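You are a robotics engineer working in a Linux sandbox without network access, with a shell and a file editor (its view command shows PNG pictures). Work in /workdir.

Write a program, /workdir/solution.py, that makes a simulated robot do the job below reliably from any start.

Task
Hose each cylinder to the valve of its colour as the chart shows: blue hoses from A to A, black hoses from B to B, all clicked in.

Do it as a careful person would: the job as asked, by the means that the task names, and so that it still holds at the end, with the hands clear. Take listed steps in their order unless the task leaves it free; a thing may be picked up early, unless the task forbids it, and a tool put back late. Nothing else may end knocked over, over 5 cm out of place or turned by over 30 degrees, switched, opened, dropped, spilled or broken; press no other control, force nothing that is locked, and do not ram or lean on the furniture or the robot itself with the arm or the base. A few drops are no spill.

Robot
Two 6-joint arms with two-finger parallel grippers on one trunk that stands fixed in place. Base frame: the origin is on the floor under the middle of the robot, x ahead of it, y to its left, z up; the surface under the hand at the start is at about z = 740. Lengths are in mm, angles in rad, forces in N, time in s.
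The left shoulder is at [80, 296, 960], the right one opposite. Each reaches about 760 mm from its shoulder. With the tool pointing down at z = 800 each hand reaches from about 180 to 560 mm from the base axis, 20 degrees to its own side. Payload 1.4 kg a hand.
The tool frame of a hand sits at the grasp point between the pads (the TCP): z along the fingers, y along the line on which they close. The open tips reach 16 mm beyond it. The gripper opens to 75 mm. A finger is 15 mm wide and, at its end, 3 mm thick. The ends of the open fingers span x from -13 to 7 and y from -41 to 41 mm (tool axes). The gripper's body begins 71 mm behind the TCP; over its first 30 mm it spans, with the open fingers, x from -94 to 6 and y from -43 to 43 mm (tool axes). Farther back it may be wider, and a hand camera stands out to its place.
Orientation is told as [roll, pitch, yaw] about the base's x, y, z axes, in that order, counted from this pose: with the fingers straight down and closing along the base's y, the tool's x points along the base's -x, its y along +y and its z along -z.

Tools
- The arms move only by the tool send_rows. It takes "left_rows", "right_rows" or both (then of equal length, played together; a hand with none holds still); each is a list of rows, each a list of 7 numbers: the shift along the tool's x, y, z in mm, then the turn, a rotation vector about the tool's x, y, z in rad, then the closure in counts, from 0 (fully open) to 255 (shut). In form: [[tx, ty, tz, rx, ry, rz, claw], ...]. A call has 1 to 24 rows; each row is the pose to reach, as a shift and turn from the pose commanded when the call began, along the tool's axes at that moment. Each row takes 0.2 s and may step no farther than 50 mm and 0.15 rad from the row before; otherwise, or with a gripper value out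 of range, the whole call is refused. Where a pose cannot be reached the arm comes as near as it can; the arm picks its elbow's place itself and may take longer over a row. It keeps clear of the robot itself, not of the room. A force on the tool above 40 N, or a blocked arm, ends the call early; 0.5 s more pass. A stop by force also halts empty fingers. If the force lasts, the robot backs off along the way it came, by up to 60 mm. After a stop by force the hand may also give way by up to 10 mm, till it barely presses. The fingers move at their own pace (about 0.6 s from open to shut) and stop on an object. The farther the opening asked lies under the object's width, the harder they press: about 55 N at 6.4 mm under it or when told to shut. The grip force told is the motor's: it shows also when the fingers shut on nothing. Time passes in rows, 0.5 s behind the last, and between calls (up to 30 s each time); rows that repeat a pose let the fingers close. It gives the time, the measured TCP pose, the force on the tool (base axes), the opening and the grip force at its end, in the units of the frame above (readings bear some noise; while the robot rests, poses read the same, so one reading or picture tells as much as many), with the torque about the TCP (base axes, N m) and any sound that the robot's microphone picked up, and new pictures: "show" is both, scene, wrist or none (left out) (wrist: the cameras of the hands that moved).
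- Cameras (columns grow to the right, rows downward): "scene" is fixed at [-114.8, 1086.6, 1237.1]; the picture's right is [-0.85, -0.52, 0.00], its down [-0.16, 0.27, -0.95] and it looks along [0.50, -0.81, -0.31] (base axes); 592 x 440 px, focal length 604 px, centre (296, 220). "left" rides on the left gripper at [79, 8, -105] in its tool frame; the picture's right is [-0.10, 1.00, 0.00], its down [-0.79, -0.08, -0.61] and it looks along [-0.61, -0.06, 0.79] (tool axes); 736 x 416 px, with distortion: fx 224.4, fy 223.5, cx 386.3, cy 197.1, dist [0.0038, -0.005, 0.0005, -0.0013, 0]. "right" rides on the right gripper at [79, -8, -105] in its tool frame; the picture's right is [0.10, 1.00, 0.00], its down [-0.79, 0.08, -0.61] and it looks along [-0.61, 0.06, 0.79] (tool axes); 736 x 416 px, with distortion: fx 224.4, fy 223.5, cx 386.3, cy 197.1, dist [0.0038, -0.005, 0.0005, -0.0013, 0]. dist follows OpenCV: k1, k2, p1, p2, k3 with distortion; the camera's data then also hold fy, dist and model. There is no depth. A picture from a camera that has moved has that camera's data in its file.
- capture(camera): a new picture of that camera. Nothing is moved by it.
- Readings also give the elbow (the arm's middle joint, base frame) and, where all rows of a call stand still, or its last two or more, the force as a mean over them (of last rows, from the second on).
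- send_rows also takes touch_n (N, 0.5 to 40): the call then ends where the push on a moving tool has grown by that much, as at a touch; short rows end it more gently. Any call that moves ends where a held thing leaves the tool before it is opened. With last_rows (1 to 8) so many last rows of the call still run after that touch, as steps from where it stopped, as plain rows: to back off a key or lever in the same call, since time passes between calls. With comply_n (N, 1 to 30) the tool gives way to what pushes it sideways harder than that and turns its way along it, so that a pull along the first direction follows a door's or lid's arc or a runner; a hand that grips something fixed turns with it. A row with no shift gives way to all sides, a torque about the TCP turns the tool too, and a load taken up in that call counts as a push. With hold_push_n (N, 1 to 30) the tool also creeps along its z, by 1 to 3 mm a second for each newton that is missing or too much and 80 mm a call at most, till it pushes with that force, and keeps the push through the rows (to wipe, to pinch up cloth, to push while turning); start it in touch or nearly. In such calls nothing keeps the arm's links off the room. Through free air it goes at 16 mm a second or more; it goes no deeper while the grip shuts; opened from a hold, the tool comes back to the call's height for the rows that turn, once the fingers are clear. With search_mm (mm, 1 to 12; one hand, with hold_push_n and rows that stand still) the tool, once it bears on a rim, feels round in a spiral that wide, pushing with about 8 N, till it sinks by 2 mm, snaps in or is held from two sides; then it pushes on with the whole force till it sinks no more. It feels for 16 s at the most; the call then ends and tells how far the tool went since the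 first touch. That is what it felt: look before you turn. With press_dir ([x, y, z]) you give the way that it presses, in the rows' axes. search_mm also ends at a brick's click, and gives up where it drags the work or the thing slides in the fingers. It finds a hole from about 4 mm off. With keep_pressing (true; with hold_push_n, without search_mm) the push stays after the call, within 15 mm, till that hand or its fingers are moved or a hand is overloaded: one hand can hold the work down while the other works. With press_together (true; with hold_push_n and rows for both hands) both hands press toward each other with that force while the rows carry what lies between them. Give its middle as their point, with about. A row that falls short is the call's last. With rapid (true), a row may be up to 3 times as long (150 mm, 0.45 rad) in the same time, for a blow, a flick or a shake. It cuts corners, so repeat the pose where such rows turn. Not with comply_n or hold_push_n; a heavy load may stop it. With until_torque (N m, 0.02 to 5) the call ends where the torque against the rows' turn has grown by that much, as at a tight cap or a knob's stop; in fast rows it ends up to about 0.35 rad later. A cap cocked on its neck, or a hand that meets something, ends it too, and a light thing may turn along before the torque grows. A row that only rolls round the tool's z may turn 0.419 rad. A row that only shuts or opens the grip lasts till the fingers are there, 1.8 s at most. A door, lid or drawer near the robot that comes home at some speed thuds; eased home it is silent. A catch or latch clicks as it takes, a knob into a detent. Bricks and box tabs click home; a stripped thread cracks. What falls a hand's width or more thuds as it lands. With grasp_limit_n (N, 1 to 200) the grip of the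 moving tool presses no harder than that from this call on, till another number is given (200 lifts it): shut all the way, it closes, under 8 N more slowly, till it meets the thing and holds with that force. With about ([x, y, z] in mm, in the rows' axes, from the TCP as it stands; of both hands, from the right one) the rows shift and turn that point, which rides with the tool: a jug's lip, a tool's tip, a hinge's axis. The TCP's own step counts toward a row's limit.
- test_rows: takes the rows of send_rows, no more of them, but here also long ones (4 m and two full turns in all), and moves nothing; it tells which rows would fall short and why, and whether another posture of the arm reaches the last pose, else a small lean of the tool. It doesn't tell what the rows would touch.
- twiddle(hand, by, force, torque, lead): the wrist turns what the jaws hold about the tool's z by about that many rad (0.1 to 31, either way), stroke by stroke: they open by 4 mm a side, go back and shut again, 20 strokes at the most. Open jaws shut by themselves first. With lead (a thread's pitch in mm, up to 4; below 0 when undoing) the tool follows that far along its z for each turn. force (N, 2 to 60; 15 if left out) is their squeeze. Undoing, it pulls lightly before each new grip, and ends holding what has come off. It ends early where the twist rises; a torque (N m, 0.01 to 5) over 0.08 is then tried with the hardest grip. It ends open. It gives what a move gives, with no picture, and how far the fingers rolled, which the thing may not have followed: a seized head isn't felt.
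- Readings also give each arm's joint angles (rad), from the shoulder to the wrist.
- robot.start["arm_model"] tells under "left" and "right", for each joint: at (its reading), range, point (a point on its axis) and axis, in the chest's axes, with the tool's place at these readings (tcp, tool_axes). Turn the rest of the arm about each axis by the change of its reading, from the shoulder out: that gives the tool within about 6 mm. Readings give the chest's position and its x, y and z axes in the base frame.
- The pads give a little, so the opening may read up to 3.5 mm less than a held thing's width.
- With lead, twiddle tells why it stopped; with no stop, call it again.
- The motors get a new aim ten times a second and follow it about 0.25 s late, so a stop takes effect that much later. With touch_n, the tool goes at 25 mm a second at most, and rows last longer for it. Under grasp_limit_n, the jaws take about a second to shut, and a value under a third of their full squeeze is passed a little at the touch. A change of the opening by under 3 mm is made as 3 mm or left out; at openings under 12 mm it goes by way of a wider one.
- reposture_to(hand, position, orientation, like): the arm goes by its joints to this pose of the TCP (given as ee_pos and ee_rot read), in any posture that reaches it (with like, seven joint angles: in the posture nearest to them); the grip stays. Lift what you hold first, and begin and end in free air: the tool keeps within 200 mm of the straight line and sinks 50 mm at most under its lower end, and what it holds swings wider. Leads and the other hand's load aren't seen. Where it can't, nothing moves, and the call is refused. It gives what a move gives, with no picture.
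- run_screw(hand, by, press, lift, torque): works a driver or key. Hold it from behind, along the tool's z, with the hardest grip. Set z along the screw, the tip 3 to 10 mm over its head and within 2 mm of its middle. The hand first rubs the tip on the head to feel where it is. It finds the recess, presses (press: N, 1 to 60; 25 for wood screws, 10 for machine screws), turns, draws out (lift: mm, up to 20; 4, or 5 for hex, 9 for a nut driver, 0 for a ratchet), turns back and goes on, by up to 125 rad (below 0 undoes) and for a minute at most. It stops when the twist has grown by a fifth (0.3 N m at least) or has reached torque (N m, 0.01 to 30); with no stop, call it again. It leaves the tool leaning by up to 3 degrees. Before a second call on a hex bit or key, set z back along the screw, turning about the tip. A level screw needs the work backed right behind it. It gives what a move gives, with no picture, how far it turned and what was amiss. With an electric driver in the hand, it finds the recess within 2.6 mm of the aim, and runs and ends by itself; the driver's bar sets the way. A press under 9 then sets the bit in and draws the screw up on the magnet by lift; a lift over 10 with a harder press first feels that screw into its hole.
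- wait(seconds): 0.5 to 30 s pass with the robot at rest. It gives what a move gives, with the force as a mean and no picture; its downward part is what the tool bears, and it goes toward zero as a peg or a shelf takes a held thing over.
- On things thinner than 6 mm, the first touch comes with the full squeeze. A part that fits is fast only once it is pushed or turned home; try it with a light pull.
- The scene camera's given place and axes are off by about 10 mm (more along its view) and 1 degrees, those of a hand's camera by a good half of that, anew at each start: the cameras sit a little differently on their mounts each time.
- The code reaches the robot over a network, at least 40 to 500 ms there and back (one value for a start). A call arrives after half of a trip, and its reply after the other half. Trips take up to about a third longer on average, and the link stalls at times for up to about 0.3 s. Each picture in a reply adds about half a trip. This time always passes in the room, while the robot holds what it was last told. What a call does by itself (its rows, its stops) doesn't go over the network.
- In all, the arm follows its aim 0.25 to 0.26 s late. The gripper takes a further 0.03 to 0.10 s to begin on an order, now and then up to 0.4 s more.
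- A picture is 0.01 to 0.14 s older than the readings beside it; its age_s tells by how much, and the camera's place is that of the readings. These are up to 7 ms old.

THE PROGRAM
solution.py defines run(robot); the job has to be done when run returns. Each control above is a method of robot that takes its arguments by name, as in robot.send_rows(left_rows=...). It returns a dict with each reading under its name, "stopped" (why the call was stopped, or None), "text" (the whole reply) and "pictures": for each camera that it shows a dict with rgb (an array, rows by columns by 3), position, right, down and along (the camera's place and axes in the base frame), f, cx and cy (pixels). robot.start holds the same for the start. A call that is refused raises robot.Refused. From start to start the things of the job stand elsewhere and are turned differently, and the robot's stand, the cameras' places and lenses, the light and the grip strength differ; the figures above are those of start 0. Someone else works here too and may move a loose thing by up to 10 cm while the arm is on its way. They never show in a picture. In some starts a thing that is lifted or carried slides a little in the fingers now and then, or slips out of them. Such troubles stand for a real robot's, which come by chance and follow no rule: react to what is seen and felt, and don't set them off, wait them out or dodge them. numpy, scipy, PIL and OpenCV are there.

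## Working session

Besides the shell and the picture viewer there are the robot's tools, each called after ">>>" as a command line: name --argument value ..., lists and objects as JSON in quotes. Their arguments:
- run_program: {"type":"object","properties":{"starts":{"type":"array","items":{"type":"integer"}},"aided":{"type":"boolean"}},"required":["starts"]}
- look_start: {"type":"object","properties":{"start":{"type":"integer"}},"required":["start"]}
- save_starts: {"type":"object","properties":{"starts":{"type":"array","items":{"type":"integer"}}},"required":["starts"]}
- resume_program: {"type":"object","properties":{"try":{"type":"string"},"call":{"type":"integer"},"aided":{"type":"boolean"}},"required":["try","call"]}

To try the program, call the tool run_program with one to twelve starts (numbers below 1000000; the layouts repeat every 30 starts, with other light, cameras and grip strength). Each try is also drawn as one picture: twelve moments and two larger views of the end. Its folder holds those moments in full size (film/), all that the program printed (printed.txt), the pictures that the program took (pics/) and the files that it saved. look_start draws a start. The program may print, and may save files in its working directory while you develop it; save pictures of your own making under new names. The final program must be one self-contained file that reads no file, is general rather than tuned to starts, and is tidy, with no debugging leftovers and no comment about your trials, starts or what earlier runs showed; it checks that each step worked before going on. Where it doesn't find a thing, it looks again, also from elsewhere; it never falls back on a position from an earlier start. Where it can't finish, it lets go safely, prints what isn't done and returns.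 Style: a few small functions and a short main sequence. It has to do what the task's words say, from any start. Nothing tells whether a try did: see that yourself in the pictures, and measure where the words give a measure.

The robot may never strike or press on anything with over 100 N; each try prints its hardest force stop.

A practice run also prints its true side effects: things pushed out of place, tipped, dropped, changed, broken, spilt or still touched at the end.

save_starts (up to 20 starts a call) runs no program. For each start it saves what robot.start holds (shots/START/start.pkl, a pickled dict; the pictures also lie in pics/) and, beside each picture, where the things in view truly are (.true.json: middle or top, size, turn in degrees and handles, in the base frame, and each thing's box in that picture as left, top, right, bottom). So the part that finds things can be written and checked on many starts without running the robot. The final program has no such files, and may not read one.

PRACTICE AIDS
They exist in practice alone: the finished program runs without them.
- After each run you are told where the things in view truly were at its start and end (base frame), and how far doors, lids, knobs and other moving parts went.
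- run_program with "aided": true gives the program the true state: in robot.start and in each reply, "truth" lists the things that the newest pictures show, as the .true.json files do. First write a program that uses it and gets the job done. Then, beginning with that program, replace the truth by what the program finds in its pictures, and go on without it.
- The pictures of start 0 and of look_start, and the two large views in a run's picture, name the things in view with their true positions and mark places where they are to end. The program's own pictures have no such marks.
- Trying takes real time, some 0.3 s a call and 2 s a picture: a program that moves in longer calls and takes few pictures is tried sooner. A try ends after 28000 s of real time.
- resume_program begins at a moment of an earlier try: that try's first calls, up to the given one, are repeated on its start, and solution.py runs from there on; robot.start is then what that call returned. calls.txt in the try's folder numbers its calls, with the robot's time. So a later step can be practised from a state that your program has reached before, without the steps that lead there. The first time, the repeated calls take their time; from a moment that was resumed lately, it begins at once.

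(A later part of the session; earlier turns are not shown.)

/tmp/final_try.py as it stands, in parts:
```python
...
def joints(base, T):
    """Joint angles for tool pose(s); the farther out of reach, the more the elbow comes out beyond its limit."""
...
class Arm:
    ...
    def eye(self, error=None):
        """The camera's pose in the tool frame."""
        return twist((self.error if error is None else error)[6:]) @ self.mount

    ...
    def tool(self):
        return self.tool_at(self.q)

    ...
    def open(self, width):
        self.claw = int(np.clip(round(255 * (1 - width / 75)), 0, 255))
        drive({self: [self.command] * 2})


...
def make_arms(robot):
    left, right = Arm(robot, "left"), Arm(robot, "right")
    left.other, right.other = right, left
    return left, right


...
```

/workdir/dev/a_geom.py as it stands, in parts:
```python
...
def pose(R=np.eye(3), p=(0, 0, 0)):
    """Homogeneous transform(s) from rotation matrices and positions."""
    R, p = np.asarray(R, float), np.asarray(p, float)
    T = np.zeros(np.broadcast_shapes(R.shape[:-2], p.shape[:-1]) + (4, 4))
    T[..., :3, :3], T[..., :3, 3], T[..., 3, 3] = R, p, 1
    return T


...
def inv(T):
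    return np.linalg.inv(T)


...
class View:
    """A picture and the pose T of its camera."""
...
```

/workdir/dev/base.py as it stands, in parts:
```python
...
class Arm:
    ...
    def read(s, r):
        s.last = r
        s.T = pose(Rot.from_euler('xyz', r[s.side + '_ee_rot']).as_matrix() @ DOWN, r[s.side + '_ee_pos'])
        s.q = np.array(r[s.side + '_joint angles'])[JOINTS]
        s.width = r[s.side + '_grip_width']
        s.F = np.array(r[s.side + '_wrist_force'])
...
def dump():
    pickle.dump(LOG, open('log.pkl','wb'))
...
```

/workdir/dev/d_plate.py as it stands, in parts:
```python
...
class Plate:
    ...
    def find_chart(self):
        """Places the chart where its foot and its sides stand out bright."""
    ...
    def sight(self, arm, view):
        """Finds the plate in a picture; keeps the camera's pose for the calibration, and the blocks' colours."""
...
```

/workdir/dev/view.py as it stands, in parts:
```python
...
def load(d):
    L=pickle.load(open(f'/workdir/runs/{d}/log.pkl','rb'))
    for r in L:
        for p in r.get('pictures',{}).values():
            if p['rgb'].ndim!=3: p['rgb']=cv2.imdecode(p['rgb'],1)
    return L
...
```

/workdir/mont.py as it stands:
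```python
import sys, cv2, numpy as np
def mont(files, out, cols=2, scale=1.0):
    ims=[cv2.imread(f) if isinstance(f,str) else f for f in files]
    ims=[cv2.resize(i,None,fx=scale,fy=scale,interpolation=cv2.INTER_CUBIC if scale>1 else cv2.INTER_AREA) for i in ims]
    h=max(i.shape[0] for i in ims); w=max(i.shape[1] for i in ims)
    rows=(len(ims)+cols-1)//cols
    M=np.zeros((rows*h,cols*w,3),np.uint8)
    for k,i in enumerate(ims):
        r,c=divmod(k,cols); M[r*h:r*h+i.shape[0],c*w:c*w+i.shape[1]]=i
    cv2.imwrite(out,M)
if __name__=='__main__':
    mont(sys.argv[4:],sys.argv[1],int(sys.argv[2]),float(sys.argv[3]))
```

```bash
cd /workdir/dev; cat d_plate.py e_plugs.py; cat all.sh m.py restore.py e_res.py e_two.py x_lim.py; ls /workdir/runs | tail -15
```

```text
# ---------------------------------------------------------------- the plate and the calibration

# Ports in the plate's frame (x away from the robot, y to its left, z = 0 on the white tops):
# for each of three rows valve A, valve B, cylinder A, cylinder B.
PORTS = np.array([[x, y, 0.0] for x in (-56, 0, 56) for y in (119, 67, -21, -116)])
PORT_IS_A = np.arange(12) % 2 == 0
PATCHES = np.array([[[x, y, 0.0] for x in (-56, 0, 56)] for y in (93, -68)])  # colours of the valves, of the cylinders
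TABLE_Z, PORT_HEIGHT = 740.0, 38.0
CHART_HALF, CHART_LEAN = 212.0, np.radians(27)


def plane(half, step):
    g = np.arange(-int(half / step), int(half / step) + 1) * step
    return np.stack([*np.meshgrid(g, g, indexing="ij"), np.zeros((len(g), len(g)))], -1)


def ring_response(red, step):
    """Correlation of a top view with a port's ring on its white ground."""
    r = norm(plane(11.5, step))
    mask = (r <= 11.5).astype(np.float32)
    ring = np.clip((r - 8.5) / max(step, 1.0) + 0.5, 0, 1)
    ring = (ring - ring[r <= 11.5].mean()) * mask

    def smear(image, kernel):
        return cv2.filter2D(image, -1, kernel.astype(np.float32), borderType=cv2.BORDER_REPLICATE)
    spread = smear(red * red, mask) - smear(red, mask) ** 2 / mask.sum()
    return smear(red, ring / np.linalg.norm(ring)) / np.sqrt(np.maximum(spread, 0) + 144 * mask.sum())


def rim_response(red, step):
    """How well the edges of a top view follow the rim of a port's ring, even where glare leaves it faint."""
    slopes, grid = np.gradient(blur(red, 1.0)), plane(11.5, step)
    strength = cv2.dilate(np.hypot(*slopes), np.ones((7, 7))) + 0.6
    rim = np.exp(-4 * (norm(grid) - 8.25) ** 2)
    return sum(cv2.filter2D(slope / strength, -1, rim * unit(grid)[..., i] / rim.sum()) for i, slope in enumerate(slopes))


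def spot_ports(view):
    """Pairs ports with rings of the picture, knowing only that the plate lies crosswise on the table."""
    grid = plane(330, 1.0) + [450, 30, TABLE_Z + PORT_HEIGHT]
    top = view.sample(grid)
    score = ring_response(top[..., 0], 1.0)
    peaks = (score == cv2.dilate(score, np.ones((15, 15)))) & (score > 0.6)
    colour = cv2.blur(top, (11, 11))[peaks]
    found, model = grid[peaks] @ [1, 1j, 0], PORTS @ [1, 1j, 0]
    unlike = PORT_IS_A[:, None] != (colour[:, 2] > 1.5 * colour[:, 0] + 10)
    pairs = np.argwhere(~unlike)
    best, best_gaps = 0, np.full((12, 1), 99)
    for a, i in pairs:
        for b, j in pairs[pairs[:, 0] > a]:
            k = (found[j] - found[i]) / (model[b] - model[a])
            if 0.8 < abs(k) < 1.25 and abs(np.angle(k)) < 0.7:
                gaps = abs((found[i] + k * (model - model[a]))[:, None] - found) + 99 * unlike
                votes = np.maximum(0, 1 - (gaps.min(1) / 10) ** 2).sum()
                if votes > best:
                    best, best_gaps = votes, gaps
    ports = np.flatnonzero(best_gaps.min(1) < 10)
    return ports, view.project(grid[peaks][best_gaps.argmin(1)[ports]]) if len(ports) else None


def trace_ports(view, T, reach=4.0, step=0.4, half_hidden=None):
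    """Exact pixels of the free ports, sought near where a camera at T (plate frame) would see them."""
    patch, k = plane(11.5 + reach, step), int(reach / step)
    ports, pixels = [], []
    for i, port in enumerate(PORTS):
        px = view.project(patch + port, T)
        if unit(T[:3, 3] - port)[2] < 0.2 or not view.inside(px).all():
            continue
        red = sample(view.rgb[..., 0], px)
        white, n = np.percentile(red, 75), len(patch) // 2
        s = rim_response(red, step) if i == half_hidden else ring_response(np.clip(red, 0.45 * white, white), step)
        s = s[n - k:n + k + 1, n - k:n + k + 1]
        a, b = np.unravel_index(s.argmax(), s.shape)
        if s[a, b] > (0.45 if i == half_hidden else 0.8) and 0 < min(a, b) and max(a, b) < 2 * k:
            off = [peak_offset(*s[a - 1:a + 2, b]) + a - k, peak_offset(*s[a, b - 1:b + 2]) + b - k, 0]
            ports.append(i)
            pixels.append(view.project(port + step * np.array(off), T))
    return np.array(ports, int), np.array(pixels).reshape(-1, 2)


def peak_offset(a, b, c):
    return (c - a) / (2 * (2 * b - a - c) + 1e-9)


def camera_from_ports(view, T, ports, pixels, mm=20.0, rad=0.1):
    """The camera's pose (plate frame) that fits the pixels, within about mm and rad of T."""
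    def residual(x):
        return np.r_[(view.project(PORTS[ports], T @ twist(x)) - pixels).ravel() / 0.12, x[:3] / mm, x[3:] / rad]
    return T @ twist(fit(residual, np.zeros(6)))


def arch(hose, sway=0.0):
    """Points of a hose that joins two ports, in the plate's frame; its top may be swayed sideways."""
    a, b = PORTS[list(hose)]
    t = np.linspace(0.08, np.pi - 0.08, 32)[:, None]
    top = (222 - 0.4 * norm(a - b)) * UP + sway * np.sin(t) * unit(np.cross(UP, a - b))
    return (a + b) / 2 + np.cos(t) * (a - b) / 2 + top * np.sin(t) ** 0.7


class Plate:
    def __init__(self, arms):
        self.arms, self.sightings, self.colours, self.hoses = arms, [], [], []
        self.place = np.array([450.0, 30.0, TABLE_Z + PORT_HEIGHT, 0.0])
        self.chart = shift(160, 0, -PORT_HEIGHT) @ turn(1, CHART_LEAN)

    @property
    def T(self):
        return shift(self.place[:3]) @ turn(2, self.place[3])

    @property
    def solid(self):
        """Boxes round the table, the blocks on the plate and the chart behind it."""
        return [Box([-230, -900, -99], [900, 900, -PORT_HEIGHT], self.T), Box([-76, -150, -40], [76, 185, 0], self.T),
                Box([-8, -CHART_HALF - 12, 0], [200, CHART_HALF + 12, 330], self.T @ self.chart)]

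    @property
    def boxes(self):
        """The same, and boxes round the hoses that are plugged in."""
        return self.solid + [Box(arch(hose).min(0) - 12, arch(hose).max(0) + [12, 12, 0], self.T) for hose in self.hoses]

    def find_chart(self):
        """Places the chart where its foot and its sides stand out bright."""
        x, y, yaw = choices(np.arange(150, 261, 6), np.arange(-160, 161, 10), np.arange(-3, 4) * 0.05)
        charts = shift(np.c_[x, y, 0 * x - PORT_HEIGHT]) @ turn(2, yaw) @ turn(1, CHART_LEAN)
        rims = [[[0, y, inward] for y in range(-190, 191, 38)]
                + [[0, s * (CHART_HALF - inward), z] for s in (-1, 1) for z in range(15, 160, 36)] for inward in (7, -7)]
        contrast = -x / 50
        for _, _, T, view in self.sightings:
            c = np.array([apply(inv(T) @ charts, rim) for rim in rims])
            inner, outer = sample(np.log(blur(view.rgb[..., 0], 2) + 10), view.pixel(c))
            contrast += (np.clip(inner - outer, -0.5, 0.8) * in_the_open(c).all(0)).sum(-1)
        self.chart = charts[contrast.argmax()]
        dbg('chart', self.chart[:3, 3], np.degrees(yaw[contrast.argmax()]), contrast.max())

    def sight(self, arm, view):
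        """Finds the plate in a picture; keeps the camera's pose for the calibration, and the blocks' colours."""
        T = inv(self.T) @ view.T
        known = sum(s[0] is arm for s in self.sightings) > 2
        ports, pixels = trace_ports(view, T, 9.0, 0.6) if known else spot_ports(view)
        for _ in range(3):
            if len(ports) < (5 if known else 7) or len(set(ports // 4)) < (2 if known else 3):
                return False
            T = camera_from_ports(view, T, ports, pixels, 200, 0.5)
            ports, pixels = trace_ports(view, T)
        self.sightings.append((arm, arm.q, T, view))
        rgb = sample(blur(view.rgb, 1.0), view.project(PATCHES, T)) + 5
        self.colours.append(np.where(in_the_open(apply(inv(T), PATCHES))[..., None], unit(rgb), np.nan))
        self.calibrate()
        return True

    def wanted(self):
        """The hoses of the chart, each as its port on a valve and its port on the cylinder of the same colour."""
        valves, cylinders = np.nanmedian(self.colours, 0)
        dbg('colours', valves.round(2).tolist(), cylinders.round(2).tolist())
        rows = min(permutations(range(3)), key=lambda rows: norm(valves - cylinders[list(rows)]).sum())
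        if not norm(valves - cylinders[list(rows)]).max() < 0.25:
            raise Mishap("the colours of the valves and the cylinders could not be matched")
        return [(4 * valve + b, 4 * cylinder + 2 + b) for valve, cylinder in enumerate(rows) for b in (0, 1)]

    def calibrate(self):
        """Fits the plate's place, the joints' offsets and the cameras' mounts to all sightings."""
        spread = np.r_[0.02, 0.015, 0.02, 0.04, 0.03, 0.05, 6, 6, 6, 0.01, 0.01, 0.01]

        def residual(x):
            out = [[(x[2] - TABLE_Z - PORT_HEIGHT) / 0.5]]
            for arm, error in zip(self.arms, x[4:].reshape(2, 12)):
                out.append(error / spread)
                mine = [s for s in self.sightings if s[0] is arm]
                if mine:
                    seen = shift(x[:3]) @ turn(2, x[3]) @ np.array([s[2] for s in mine])
                    D = inv(seen) @ arm.tool_at(np.array([s[1] for s in mine]), error) @ arm.eye(error)
                    out += [D[:, :3, 3].ravel() / 0.8, D[:, [2, 0, 1], [1, 2, 0]].ravel() / 0.0035]
            return np.concatenate(out)
        x = fit(residual, np.r_[self.place, self.arms[0].error, self.arms[1].error])
        self.place, self.arms[0].error, self.arms[1].error = x[:4], x[4:16], x[16:]
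        self.rms=np.sqrt(np.mean(residual(x)**2)) #dbg


def park(arm, plate):
    goal = aim([250, arm.sign * 440, 960], arm.sign * 0.4)
    if norm(arm.tool[:3, 3] - goal[:3, 3]) > 40:
        arm.travel(goal, plate.boxes)


def learn_plate(arms):
    """Each hand looks at the plate from many sides: that places the plate and calibrates the arm."""
    plate = Plate(arms)
    for arm in arms:
        park(arm, plate)
    for arm in arms:
        s = arm.sign
        for p, yaw, lean in (([370, s * 100, 960], 0, 0), ([400, s * 150, 950], -s * 0.5, 0.1), ([350, s * 40, 940], 0, 0.2),
                             ([300, s * 100, 990], 0, 0), ([450, s * 100, 990], 0, 0.1)):
            arm.travel(aim(p, yaw, lean), plate.boxes)
            if plate.sight(arm, arm.view()):
                break
        else:
            raise Mishap("the " + arm.side + " hand did not see the plate")
        for yaw, lean in ((-1.5, 0.3), (-0.6, 0.45), (0.2, 0.3), (1.0, -0.5), (1.5, -0.6), (-0.9, -0.3), (-1.6, 0.8),
                          (-1.0, 0.9), (-0.5, 0.9), (0, 0.9), (-0.7, 1.1)):
            T = over_plate(arm, plate, s * yaw, lean)
            if T is not None:
                arm.travel(T, plate.boxes)
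                plate.sight(arm, arm.view())
        park(arm, plate)
    plate.find_chart()
    return plate


def over_plate(arm, plate, yaw, lean):
    """A reachable pose of this yaw and lean whose camera has the ports in the open part of its picture."""
    spots = np.stack(np.meshgrid(np.arange(-220, 80, 20), np.arange(-260, 261, 20), [100, 130, 160, 200]), -1)
    T = aim(apply(plate.T, spots.reshape(-1, 3)), yaw, lean)
    eye = inv(plate.T) @ T @ arm.eye()
    c = apply(inv(eye), PORTS)
    seen = (in_the_open(c) & (eye[:, 2:3, 3] > 0.35 * norm(c))).sum(1)
    score = np.where(arm.room(T, plate.boxes) > 30, seen - norm(c).mean(1) / 50, -99)
    return T[score.argmax()] if score.max() > 2 else None


def in_the_open(c):
    """Whether points (camera axes) show in the part of a hand's picture that the gripper leaves free."""
    x, y = c[..., 0] / np.maximum(c[..., 2], 1), c[..., 1] / np.maximum(c[..., 2], 1)
    return (c[..., 2] > 40) & (abs(x) < 1.35) & (y > -0.75) & (y < np.maximum(-0.2, (abs(x) - 0.65) * 0.9))


# ---------------------------------------------------------------- seeing plugs

# A plug is a frame at the tip of its nipple whose x points out of the plug; its parts end at these x.
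SHOULDER, HEXAGON, COLLAR = -10.0, -30.0, -38.0
TUBE, METAL, MAT = range(3)


def ramp(x, low, high):
    return np.clip((x - low) / (high - low), 0, 1).astype(np.float32)


def materials(view, colour):
    """Per pixel, how much it looks like hose of this colour, like metal and like the green mat."""
    log = np.log(blur(view.rgb, 0.6) + 4)
    tint = log - log[..., 1:2]
    green = (abs(tint.sum(-1) + 0.55) < 0.33) & (tint.max(-1) < 0.12) & (log[..., 1] > 3.4)
    if green.sum() < 2000:
        return np.zeros_like(log)
    usual = np.median(tint[green], 0)
    tint, bright = tint - usual, log[..., 1] - np.percentile(log[..., 1][green], 60)
    mat = 1 - ramp(norm(tint) / -usual.sum(), 0.15, 0.56)
    blue, light = ramp(tint[..., 2] - tint[..., 0], 0.3, 0.9), ramp(bright + tint[..., 0], -0.25, 0.15)
    black = (1 - mat) * (1 - blue) * (1 - light)
    return np.dstack([blue if colour == "blue" else black, (1 - mat) * (1 - blue) * light, mat])


def plug_at(x, y, heading, tilt):
    """Plug(s) that touch the table, with the tip at x, y, pointing toward heading and tilted from upright."""
    z = TABLE_Z + np.maximum(2.4 * np.sin(tilt), 6.8 * np.sin(tilt) - 10 * np.cos(tilt))
    return shift(np.stack(np.broadcast_arrays(x, y, z), -1)) @ turn(2, heading) @ turn(1, np.pi / 2 - np.asarray(tilt))


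def beside(view, maps, plugs, along, across):
    """The materials seen so far along the plugs and so far across them."""
    tip, axis = plugs[..., None, :3, 3], plugs[..., None, :3, 0]
    side = unit(np.cross(axis, tip - view.T[:3, 3]))
    return sample(maps, view.project(tip + np.reshape(along, (-1, 1)) * axis + np.reshape(across, (-1, 1)) * side))


def likeness(view, maps, plugs, standing):
    """From 0 to 1: metal on the hexagon, hose behind it and the bare mat beside them; standing metal mirrors the mat."""
    def mean(along, across):
        return beside(view, maps, plugs, *np.meshgrid(along, across)).mean(-2).T
    hexagon, collar = mean([-13, -20, -27], [-4, 0, 4]), mean([-34], [-3, 0, 3])
    hose, by_hose = mean([-42, -49, -56], [0]), mean([-44, -54], [-8, 8])
    by_hexagon, ahead = mean([-15, -25], [-11, 11]), mean([-3], [-7, 7])
    tube = (collar[TUBE] + hose[TUBE]) / 2 - 0.8 * by_hose[TUBE]
    metal = (hexagon[METAL] + 1 - hexagon[MAT]) / 2 - 0.5 * (by_hexagon[METAL] + collar[METAL] + hexagon[TUBE])
    if standing:
        metal = 1 - 0.6 * hexagon[TUBE] - 0.5 * (by_hexagon[METAL] + collar[METAL])
    bare = (by_hose[MAT] + by_hexagon[MAT] + ahead[MAT]) / 3
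    return np.cbrt(np.maximum(tube, 0) * np.maximum(metal, 0) * bare)


def outline(eye, rays, plug, shape=np.zeros(5)):
    """For each ray: whether it meets the plug, whether that is on the metal, and how far along and across it passes.

    The shape holds the hose's bend, and by how much hose, hexagon and the metal's rear end seem to be wider."""
    axis, back = plug[:3, 0], eye - plug[:3, 3]
    side, cos = unit(np.cross(axis, rays)), rays @ axis
    u = (back @ axis - cos * (rays @ back)) / (1 - cos ** 2)
    v = side @ back - side @ plug[:3, 1:3] @ shape[:2] * (np.minimum(u - COLLAR, 0) / 40) ** 2
    soft = 3.2 * norm(back) / 224

    def slant(radius):
        return np.sqrt(np.maximum(radius ** 2 - v ** 2, 0)) * cos / np.sqrt(1 - cos ** 2)

    def cover(radius, rear, front, grow):
        h = abs(slant(radius))
        return np.prod(np.clip((np.array([radius - abs(v), u - rear + h, front + h - u]) + grow) / soft + 0.5, 0, 1), 0)
    parts = [cover(3, -999, SHOULDER, shape[2]), cover(5.5, COLLAR, SHOULDER, shape[2]),
             cover(7, HEXAGON, SHOULDER, shape[3]), cover(2.5, HEXAGON, -1.5, shape[3])]
    return np.max(parts, 0), np.clip((u - slant(6) - HEXAGON + shape[4]) / soft + 0.5, 0, 1), u, v


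def refine_plug(views, maps, plug, prior, hose=30):
    """Fits a plug to its pictures; prior(plug) adds what else is known of it, in standard deviations."""
    pixels = []
    for view, image in zip(views, maps):
        ends = view.project(apply(plug, [[5, 0, 0], [COLLAR - hose, 0, 0]]))
        low, high = np.clip([ends.min(0) - 25, ends.max(0) + 25], 0, view.size - 1).astype(int)
        px = np.mgrid[low[0]:high[0] + 1, low[1]:high[1] + 1].reshape(2, -1).T
        rays, seen = view.rays(px), image[px[:, 1], px[:, 0]]
        u, v = outline(view.T[:3, 3], rays, plug)[2:]
        wide = np.where(u > COLLAR - 3, 11, 7.5)
        clear = np.minimum(*(beside(view, image, plug, u, s * wide)[:, MAT] for s in (-1, 1))) > 0.7
        near = (u < 4) & (u > COLLAR - hose) & (abs(v) < wide)
        edge, joint = near & clear & ((u < HEXAGON - 4) | (plug[2, 0] > -0.5)), (abs(u - HEXAGON) < 6) & (abs(v) < 4)
        pixels.append((view.T[:3, 3], rays[near], seen[near], edge[near], joint[near]))

    def moved(x):
        return plug @ shift(HEXAGON, 0, 0) @ twist([*x[:3], 0, x[3] / 30, x[4] / 30]) @ shift(-HEXAGON, 0, 0)

    def residual(x):
        out = [prior(moved(x)), x / [8, 8, 8, 8, 8, 3, 3, 0.5, 0.5, 0.1]]
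        for eye, rays, seen, edge, joint in pixels:
            whole, metal = outline(eye, rays, moved(x), x[5:])[:2]
            weight = norm(eye - plug[:3, 3]) / 224
            out += [(whole - 1 + seen[:, MAT])[edge] * weight, (metal - 1 + seen[:, TUBE])[joint] * weight]
        return np.concatenate(out).astype(float)
    return moved(fit(residual, np.zeros(10), 8, eps=0.1))


def find_plugs(views, maps, centre, half, least, tilts=(np.pi / 2,), headings=(0, 2 * np.pi)):
    """Plugs on the table within half of centre, lying or at one of the tilts; the likeliest first, with scores."""
    soft = [blur(image, 0.8) for image in maps]
    spots, found = plane(half, 2.0).reshape(-1, 3) + [*centre[:2], 0], []
    for tilt in tilts:
        out, _, height = apply(plug_at(0, 0, 0, tilt), [-34, 0, 0])
        at = spots + height * UP
        at = at[sample(soft[0], views[0].project(at))[:, TUBE] > 0.5]
        for heading in np.arange(*headings, 0.2 / np.sin(tilt)) if len(at) else ():
            plugs = plug_at(at[:, 0] - out * np.cos(heading), at[:, 1] - out * np.sin(heading), heading, tilt)
            scores = np.mean([likeness(view, image, plugs, tilt < 1) for view, image in zip(views, soft)], 0)
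            found += zip(scores[scores > least].tolist(), plugs[scores > least])
    kept = []
    for score, plug in sorted(found, key=lambda f: -f[0]):
        if all(norm((apply(inv(other) @ plug, [-30, 0, 0]) + [30, 0, 0]) / [26, 11, 11]) > 1 for _, other in kept):
            kept.append((score, plug))
    return kept


def flat_on_table(plug):
    return [(plug[2, 3] - TABLE_Z - 6.8) / 0.1, plug[2, 0] / 0.005]


def outline_fits(view, plug, side, width):
    """How well the edges of a held plug fit the picture, for quarter millimetres up to 10 mm along it and 4 mm across."""
    u, v = np.mgrid[-50:11.1:0.25, -12:12.1:0.25]
    strip = np.log(blur(view.sample(plug[:3, 3] + u[..., None] * plug[:3, 0] + v[..., None] * side), 1.0) + 25)
    u, v, fits = u[40:-40, 16:-16], abs(v[40:-40, 16:-16]), 0
    rim, ridge = (7.5, 4) if width > 12.6 else (6.75, 0)  # held by two corners, or by two flats
    crosswise = [(-1.25, -1.25, 0, 1.5), (-9.5, -9.5, 3, 7), (-30.5, -30.5, 0, 5), (-38, -38, 3, 5.5)]
    lengthwise = [(-8.5, -2, 2.25, 2.25), (-16, -10, rim, rim), (-13, -10, ridge, ridge), (-29, -22, ridge, ridge), (-37, -31, 5.5, 5.5)]
    for axis, lines in enumerate((crosswise, lengthwise)):
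        edges = np.tanh(norm(np.gradient(strip, axis=axis)) / 0.1)
        template = np.float32(sum((a <= u) & (u <= b) & (c <= v) & (v <= d) for a, b, c, d in lines))
        fits += cv2.matchTemplate(edges - blur(edges, 6), template / template.sum(), cv2.TM_CCORR)
    return fits
#!/bin/bash
cd /workdir/dev; ./build.sh a_geom.py b_kin.py c_arm.py d_plate.py e_plugs.py f_fetch.py g_take.py h_insert.py i_main.py x_help.py "$@"
import sys, glob, os, cv2, numpy as np
# m.py RUN start:n,n ... montage of the program's own pictures
ims=[]
for a in sys.argv[2:]:
    s,ns=a.split(':'); d=f'/workdir/runs/{sys.argv[1]}_start{s}/pics'
    S={int(os.path.basename(f).split('_')[0]):f for f in glob.glob(d+'/*.png')}
    for n in map(int,ns.split(',')):
        n=max(k for k in S if k<=n); im=cv2.imread(S[n]); im=cv2.resize(im,(736,416)); cv2.putText(im,'%s:%s'%(s,os.path.basename(S[n])),(5,15),0,0.5,(0,255,255),1); ims.append(im)
c=2 if len(ims)<=6 else 3
while len(ims)%c: ims.append(0*ims[0])
M=np.vstack([np.hstack(ims[i:i+c]) for i in range(0,len(ims),c)])
if c==3: M=cv2.resize(M,None,fx=0.75,fy=0.75,interpolation=cv2.INTER_AREA)
cv2.imwrite('/workdir/v/m.png',M)
# usage: restore.py RUN CALL  -> x_state.py with the last state kept up to that call
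from view import *
d,n=sys.argv[1],int(sys.argv[2]); L=load(d)
rec=[r for r in L if 'st' in r and r['n']<=n][-1]; st=rec['st']
G={}; exec(open('a_geom.py').read(),G)
for r in L:
    if r.get('call')=='send_rows' and rec['n']<r['n']<=n:
        for i,s in enumerate(('left','right')):
            if s+'_rows' in r['kw']: st['cmd'][i]=st['cmd'][i]@G['twist'](r['kw'][s+'_rows'][-1])
def lit(v):
    if isinstance(v,np.ndarray): return 'np.array(%r)'%v.tolist()
    if isinstance(v,(list,tuple)): return '['+','.join(map(lit,v))+']'
    if isinstance(v,dict): return '{'+','.join('%r:%s'%(k,lit(x)) for k,x in v.items())+'}'
    if isinstance(v,np.generic): return repr(v.item())
    return repr(v)
claw={}
for r in L:
    if r.get('call')=='send_rows' and r['n']<=n:
        for s in('left','right'):
            if s+'_rows' in r['kw']: claw[s]=r['kw'][s+'_rows'][-1][6]
open('x_state.py','w').write('ST=%s\nCLAW=%r\n'%(lit(st),claw)+'''
def restore(robot):
    robot.start=dict(robot.wait(seconds=0.5),arm_model=MODEL); robot.start['pictures']={s:robot.capture(camera=s)['pictures'][s] for s in('left','right')}
    arms=make_arms(robot); plate=Plate(arms); plate.place=ST['place']
    for a,e,m in zip(arms,ST['err'],ST['mount']):
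        a.error=e; a.mount=m; a.claw=CLAW[a.side]
    plate.chart=ST.get('chart',plate.chart)
    plate.colours=[ST['colours']]; plate.rms=0
    for a,c in zip(arms,ST.get('cmd',[])): a.command=c
    for a,g in zip(arms,ST.get('grip',[])): a.grip=g and Grip(g['plug'],g['bend'])
    plate.hoses=[tuple(h) for h in ST['hoses']]
    return plate
''')


def run(robot):
    plate = restore(robot)
    finish(plate, [s for s in plan(plate, plate.wanted()) if s[0] not in plate.hoses])


def run(robot):
    plate = learn_plate(make_arms(robot))
    steps = plan(plate, plate.wanted())
    keep('cal', st=state(plate)); dbg('plate', plate.place, plate.rms, len(plate.sightings))
    for hose, stances in steps:
        if hose in ((0, 10), (1, 11)):
            connect(plate, hose, stances)
            dbg('DONE', hose, hose in plate.hoses)
TLIMIT=700
TLIMIT=1700
057_start202
057_start204
057_start206
058_start300
058_start301
058_start302
058_start303
058_start304
058_start305
058_start306
058_start307
058_start308
058_start309
058_start310
058_start311
```

```bash
cd /workdir/dev; ls /workdir/runs/058_start306 | head; ls /workdir/runs/058_start306/pics | head -8; ls /workdir/runs/058_start306/pics | wc -l; cat /workdir/runs/058_start306/pics/$(ls /workdir/runs/058_start306/pics | grep json | sed -n 5p); echo; sed -n 1,30p /workdir/runs/058_start306/calls.txt | cut -c1-200; cat /workdir/runs/058_start306/printed.txt; cat t42.py; cat view.py; cat x_help.py
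```

```text
calls.txt
film
film.png
pics
printed.txt
solution.py
000_left.json
000_left.png
000_right.json
000_right.png
000_scene.json
000_scene.png
005_left.json
005_left.png
672
{"position": [257.9, 249.5, 1016.9], "right": [0.999, -0.0173, -0.0415], "down": [0.022, -0.6158, 0.7876], "along": [-0.0393, -0.7877, -0.6148], "f": 224.4, "cx": 386.3, "cy": 197.1, "fy": 223.5, "dist": [0.0038, -0.005, 0.0005, -0.0013, 0], "model": "radial", "age_s": 0.033}
1 1.7 s send_rows
2 5.2 s send_rows
3 8.5 s send_rows
4 8.7 s capture
5 12.8 s send_rows
6 13.0 s capture
7 16.1 s send_rows
8 16.3 s capture
9 19.3 s send_rows
10 19.6 s capture
11 22.9 s send_rows
12 23.2 s capture
13 25.5 s send_rows
14 25.7 s capture
15 31.8 s send_rows
16 33.1 s send_rows
17 33.4 s capture
18 36.0 s send_rows
19 36.2 s capture
20 38.5 s send_rows
21 38.8 s capture
22 41.3 s send_rows
23 41.6 s capture
24 45.8 s send_rows
25 49.0 s send_rows
26 49.2 s capture
27 53.3 s send_rows
28 53.5 s capture
29 56.5 s send_rows
30 56.8 s capture
Mishap: the free plug was not seen standing
Mishap: the free plug was not seen standing
Mishap: the free plug was not seen standing
Mishap: the free plug was not seen standing
Mishap: a plug did not go into its port
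Mishap: the free plug was not seen standing
Mishap: the free plug was not seen standing
Mishap: the fingers missed the free plug
Mishap: the fingers missed the lying plug
Mishap: the fingers missed the hose
Mishap: the fingers missed the lying plug
Mishap: the free plug was not seen standing
Mishap: the free plug was not seen standing
Mishap: the free plug was not seen standing
Mishap: the fingers missed the hose
Mishap: the free plug was not seen standing
Mishap: the free plug was not seen standing
Not done: the blue hose of the middle valve
# offline: survey logic on the saved survey pictures of a run
from view import *
import time
G={'dbg':dbg,'keep':keep}
for f in 'a_geom b_kin c_arm d_plate e_plugs f_fetch'.split(): exec(open(f+'.py').read(),G)
globals().update(G)
def setup(d):
    L=load(d); st=[r for r in L if r.get('tag')=='cal'][0]['st']; arms=offline_arms(G,L,st)
    plate=Plate(arms); plate.place=st['place']; return L,arms,plate
def view_at(L,arms,n):
    r=[r for r in L if r['n']==n and r.get('pictures')][0]; side=list(r['pictures'])[0]
    last=[x for x in L if x['n']<n and x.get('call') in('send_rows','wait')][-1]
    for a in arms: a.note(last)
    arm=arms[side=='right']; return arm,View(r['pictures'][side],arm.tool@arm.eye())
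if __name__=='__main__':
    L,arms,plate=setup(sys.argv[1]); col=sys.argv[2]; looks=[]; hoses=[]; ims=[]
    for n in map(int,sys.argv[3].split(',')):
        arm,v=view_at(L,arms,n); lk=Look(v,col,arm.tool[:3,3]+[100,0,0],280); looks.append(lk); m=np.dstack([lk.tube,0*lk.tube,lk.bare]); im=np.ascontiguousarray(np.uint8(v.rgb)[...,::-1]); ims.append(im); len(sys.argv)>4 and ims.append(np.uint8(m*255))
        for p in lk.plugs:
            h=Lying(lk,p)
            print(n,h.plug[:3,3].round(),round(np.degrees(heading_of(h.plug))),'clutter %.0f seen %.2f alone %.2f turn %.0f'%(h.clutter,h.seen.mean(),h.alone.mean(),np.degrees(h.headings[-1]-h.headings[0])),h.whole,'room %.0f'%pick_room(arm,plate,h.plug))
            if h.whole: hoses.append(h)
            if 1:
                for q,a in zip(v.project(h.points),h.alone): cv2.circle(im,tuple(np.int32(q)),1,(255,255,0) if not h.whole else (0,255,255) if a else (0,0,255),-1)
    for h in sorted(hoses,key=lambda h:h.cost)[:1]:
        t=time.time(); P=plan_drag(arm,plate,looks,h,[]); pl=free_places(arm,plate,looks,h.bend)[0]
        print('drag',h.plug[:3,3].round(),P and [p[:3,3].round() for p in [P[0],P[1][1],P[1][-1]]],pl[:3,3],np.degrees(heading_of(pl)),time.time()-t)
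        if P:
            M=P[1][-1]@inv(P[0])
            for v,im in zip([l.view for l in looks],ims):
                for q in v.project(apply(M,h.points)): cv2.circle(im,tuple(np.int32(q)),1,(255,0,255),-1)
                cv2.circle(im,tuple(np.int32(v.project(apply(P[0],[0,0,13])))),6,(255,0,255),1)
    mont(ims,'/workdir/v/m.png',2)
import pickle, cv2, numpy as np, sys, glob
sys.path.insert(0,'/workdir')
from mont import mont
np.set_printoptions(precision=3, suppress=True, linewidth=220)
def load(d):
    L=pickle.load(open(f'/workdir/runs/{d}/log.pkl','rb'))
    for r in L:
        for p in r.get('pictures',{}).values():
            if p['rgb'].ndim!=3: p['rgb']=cv2.imdecode(p['rgb'],1)
    return L
def shots(d):
    out=[]
    for r in load(d):
        for c,p in r.get('pictures',{}).items():
            out.append((c,p,r))
    return out
def bgr(p): return np.ascontiguousarray(p['rgb'][:,:,::-1])
def dbg(*a): print(*a)
def keep(*a,**k): pass
class Rb: pass
def offline_arms(G,L,st):
    rb=Rb(); rb.start=dict(L[0]); rb.start['pictures']={s:dict(right=[1,0,0],down=[0,1,0],along=[0,0,1],position=[0,0,0]) for s in('left','right')}
    arms=[G['Arm'](rb,s) for s in('left','right')]
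    for a,e,m,q in zip(arms,st['err'],st['mount'],st['q']): a.error=e; a.mount=m; a.q=q
    arms[0].other,arms[1].other=arms[1],arms[0]
    return arms
def crop(rgb,c,w,h,k=2):
    M=np.array([[k,0,-k*(c[0]-w/2)],[0,k,-k*(c[1]-h/2)]],float)
    return cv2.warpAffine(np.ascontiguousarray(np.uint8(np.clip(rgb,0,255))[...,::-1]),M,(int(w*k),int(h*k)),flags=cv2.INTER_CUBIC)


def state(plate):
    return dict(place=plate.place.copy(),err=[a.error.copy() for a in plate.arms],mount=[a.mount for a in plate.arms],q=[a.q for a in plate.arms],w=[a.width for a in plate.arms],cmd=[a.command for a in plate.arms],
      grip=[a.grip and dict(plug=a.grip.plug.copy(),bend=a.grip.bend) for a in plate.arms],hoses=list(plate.hoses),chart=plate.chart,colours=np.nanmedian(plate.colours,0))
def things(robot,name): return [t for t in robot.truth or [] if t['name']==name]
def tell(robot,col):
    if robot.truth: dbg('   T',*[(np.array(t['centre'],int).tolist(),t.get('tilt')) for t in robot.truth if t['name']==col+' hose plug' and t['centre'][2]>748])
def look(plate,arm,col,tag=''):
    keep('look',st=state(plate),side=arm.side,what=tag); v=arm.view(); dbg('look',tag,arm.side,arm.tool[:3,3].round(1),arm.width); tell(arm.robot,col); return v
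TLIMIT=1e9
def robot_time(): return REC[0].t
def wrap(angle): return (angle + np.pi) % (2 * np.pi) - np.pi
```

```bash
cd /workdir/dev; cat > off.py <<'EOF'
# offline reconstruction of a tidy run: calibration from its pictures
import json, os, glob, pickle, sys, cv2, numpy as np
sys.path.insert(0,'/workdir')
from mont import mont
np.set_printoptions(precision=2, suppress=True, linewidth=220)
def dbg(*a): print(*a)
def keep(*a,**k): pass
def tell(*a): pass
G={'dbg':dbg,'keep':keep,'tell':tell}
for f in 'a_geom b_kin c_arm d_plate e_plugs f_fetch g_take h_insert'.split(): exec(open(f+'.py').read(),G)
globals().update(G)
class Rb: pass
class Off:
    def __init__(s,run,start):
        s.d=f'/workdir/runs/{run}_start{start}/pics'
        rb=Rb(); rb.start=pickle.load(open(f'/workdir/shots/{start}/start.pkl','rb'))
        s.arms=make_arms(rb); s.plate=Plate(s.arms)
        s.S={int(os.path.basename(f).split('_')[0]):f for f in sorted(glob.glob(s.d+'/*.png')) if not os.path.basename(f).startswith('000')}
        c=f'/tmp/off_{run}_{start}.pkl'
        if os.path.exists(c):
            s.plate.place,s.arms[0].error,s.arms[1].error,s.plate.chart=pickle.load(open(c,'rb'))
        else:
            side='left'
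            for n in sorted(s.S)[:26]:
                if side=='right' and 'left' in s.S[n]: break
                arm,v=s.view(n); side=arm.side
                if abs(arm.tool[1,3])>290 and len(s.plate.sightings)>14: break
                s.plate.sight(arm,v)
            s.plate.find_chart()
            print('cal',s.plate.place,s.plate.rms,len(s.plate.sightings))
            pickle.dump((s.plate.place,s.arms[0].error,s.arms[1].error,s.plate.chart),open(c,'wb'))
    def view(s,n):
        f=s.S[n]; p=json.load(open(f[:-3]+'json')); p['rgb']=cv2.imread(f)[...,::-1]
        arm=s.arms['right' in os.path.basename(f)]
        cam=pose(Rotation.from_matrix(np.transpose([p[k] for k in("right","down","along")])).as_matrix(),p['position'])
        arm.read=cam@inv(arm.mount); arm.q=joints(arm.base,arm.read)
        return arm,View(p,arm.tool@arm.eye())
if __name__=='__main__':
    o=Off(sys.argv[1],sys.argv[2]); a,b=map(int,sys.argv[3:5])
    for n in sorted(o.S):
        if a<=n<=b:
            arm,v=o.view(n); print(n,arm.side[0],arm.tool[:3,3].round().astype(int),end=' | ')
EOF
python3 off.py 058 306 770 1100; echo; echo; python3 off.py 058 307 800 1000; cat /workdir/runs/058_start307/printed.txt
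```

```text
chart [204.  50. -38.] -5.729577951308233 91.57724527835846
cal [460.88  16.77 777.89  -0.02] 1.0075496732813556 19
770 l [257 330 949] | 774 l [524 321 785] | 789 r [288 -63 868] | 791 r [336 -63 866] | 793 r [326 -74 864] | 802 r [228 -63 892] | 805 r [305 -63 866] | 807 r [267 -75 865] | 816 r [289 -64 867] | 818 r [335 -63 865] | 820 r [325 -74 863] | 831 l [261 332 949] | 834 l [368 332 951] | 836 l [468 333 950] | 857 l [261 332 949] | 859 l [369 332 950] | 861 l [468 333 949] | 881 l [259 331 948] | 885 l [249 204 782] | 899 r [228 -63 892] | 901 r [306 -63 866] | 903 r [267 -75 864] | 912 r [289 -65 868] | 914 r [335 -64 865] | 916 r [325 -74 863] | 925 l [460 187 974] | 926 r [356  -1 971] | 929 r [414   8 814] | 931 r [417   7 815] | 934 r [416   4 806] | 936 r [413   2 805] | 938 r [413   2 805] | 940 r [413   2 805] | 942 r [412   1 805] | 945 r [410   0 804] | 947 r [410  -1 804] | 951 l [466 134 816] | 953 l [465 131 816] | 956 l [465 131 809] | 958 l [465 135 808] | 960 l [464 138 808] | 962 l [463 139 807] | 964 l [463 139 807] | 966 l [463 139 807] | 981 r [423   0 814] | 983 r [421   4 815] | 985 r [418   6 816] | 988 r [411   4 801] | 1045 r [290 -62 869] | 1047 r [336 -64 866] | 1049 r [326 -74 865] | 1059 r [228 -64 890] | 1061 r [305 -64 866] | 1063 r [267 -75 864] | 1072 r [290 -64 870] | 1074 r [335 -64 866] | 1076 r [326 -74 864] | 

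chart [216. -90. -38.] -2.8647889756541165 94.48557990074158
cal [403.36 -15.68 777.78   0.03] 0.9995260507726741 17
800 l [343  49 800] | 863 l [278  63 892] | 865 l [233  63 891] | 867 l [270  75 865] | 887 l [280  64 891] | 889 l [231  65 888] | 891 l [270  75 864] | 911 l [278  64 892] | 913 l [232  65 888] | 915 l [268  74 864] | 934 r [ 259 -330  950] | 939 r [ 307 -313  783] | 956 l [280  65 890] | 958 l [230  65 889] | 960 l [269  75 864] | 978 l [279  65 889] | 980 l [231  64 888] | 982 l [269  76 863] | 992 l [269  64 867] | 994 l [190  65 887] | 996 l [228  77 863] | Mishap: a plug did not go into its port
Mishap: the fingers missed the free plug
Mishap: the fingers missed the free plug
Mishap: the fingers missed the free plug
Mishap: the fingers missed the free plug
Mishap: the free plug was not seen standing
Mishap: the free plug was not seen standing
Mishap: the fingers missed the hose
Mishap: the free plug is out of reach
Mishap: the free plug is out of reach
Mishap: the free plug is out of reach
Mishap: the free plug is out of reach
Mishap: the free plug is out of reach
Mishap: the free plug is out of reach
Mishap: the fingers missed the free plug
Mishap: the fingers missed the free plug
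Mishap: a plug did not go into its port
Not done: the black hose of the middle valve
Not done: the black hose of the near valve
```

```bash
cd /workdir/dev; python3 m.py 058 306:770,774,789,791,793,802,805,807,820; cp ../v/m.png ../v/m1.png;  python3 m.py 058 307:863,865,867,887,889,891,956,958,960
```

```text
(no output)
```

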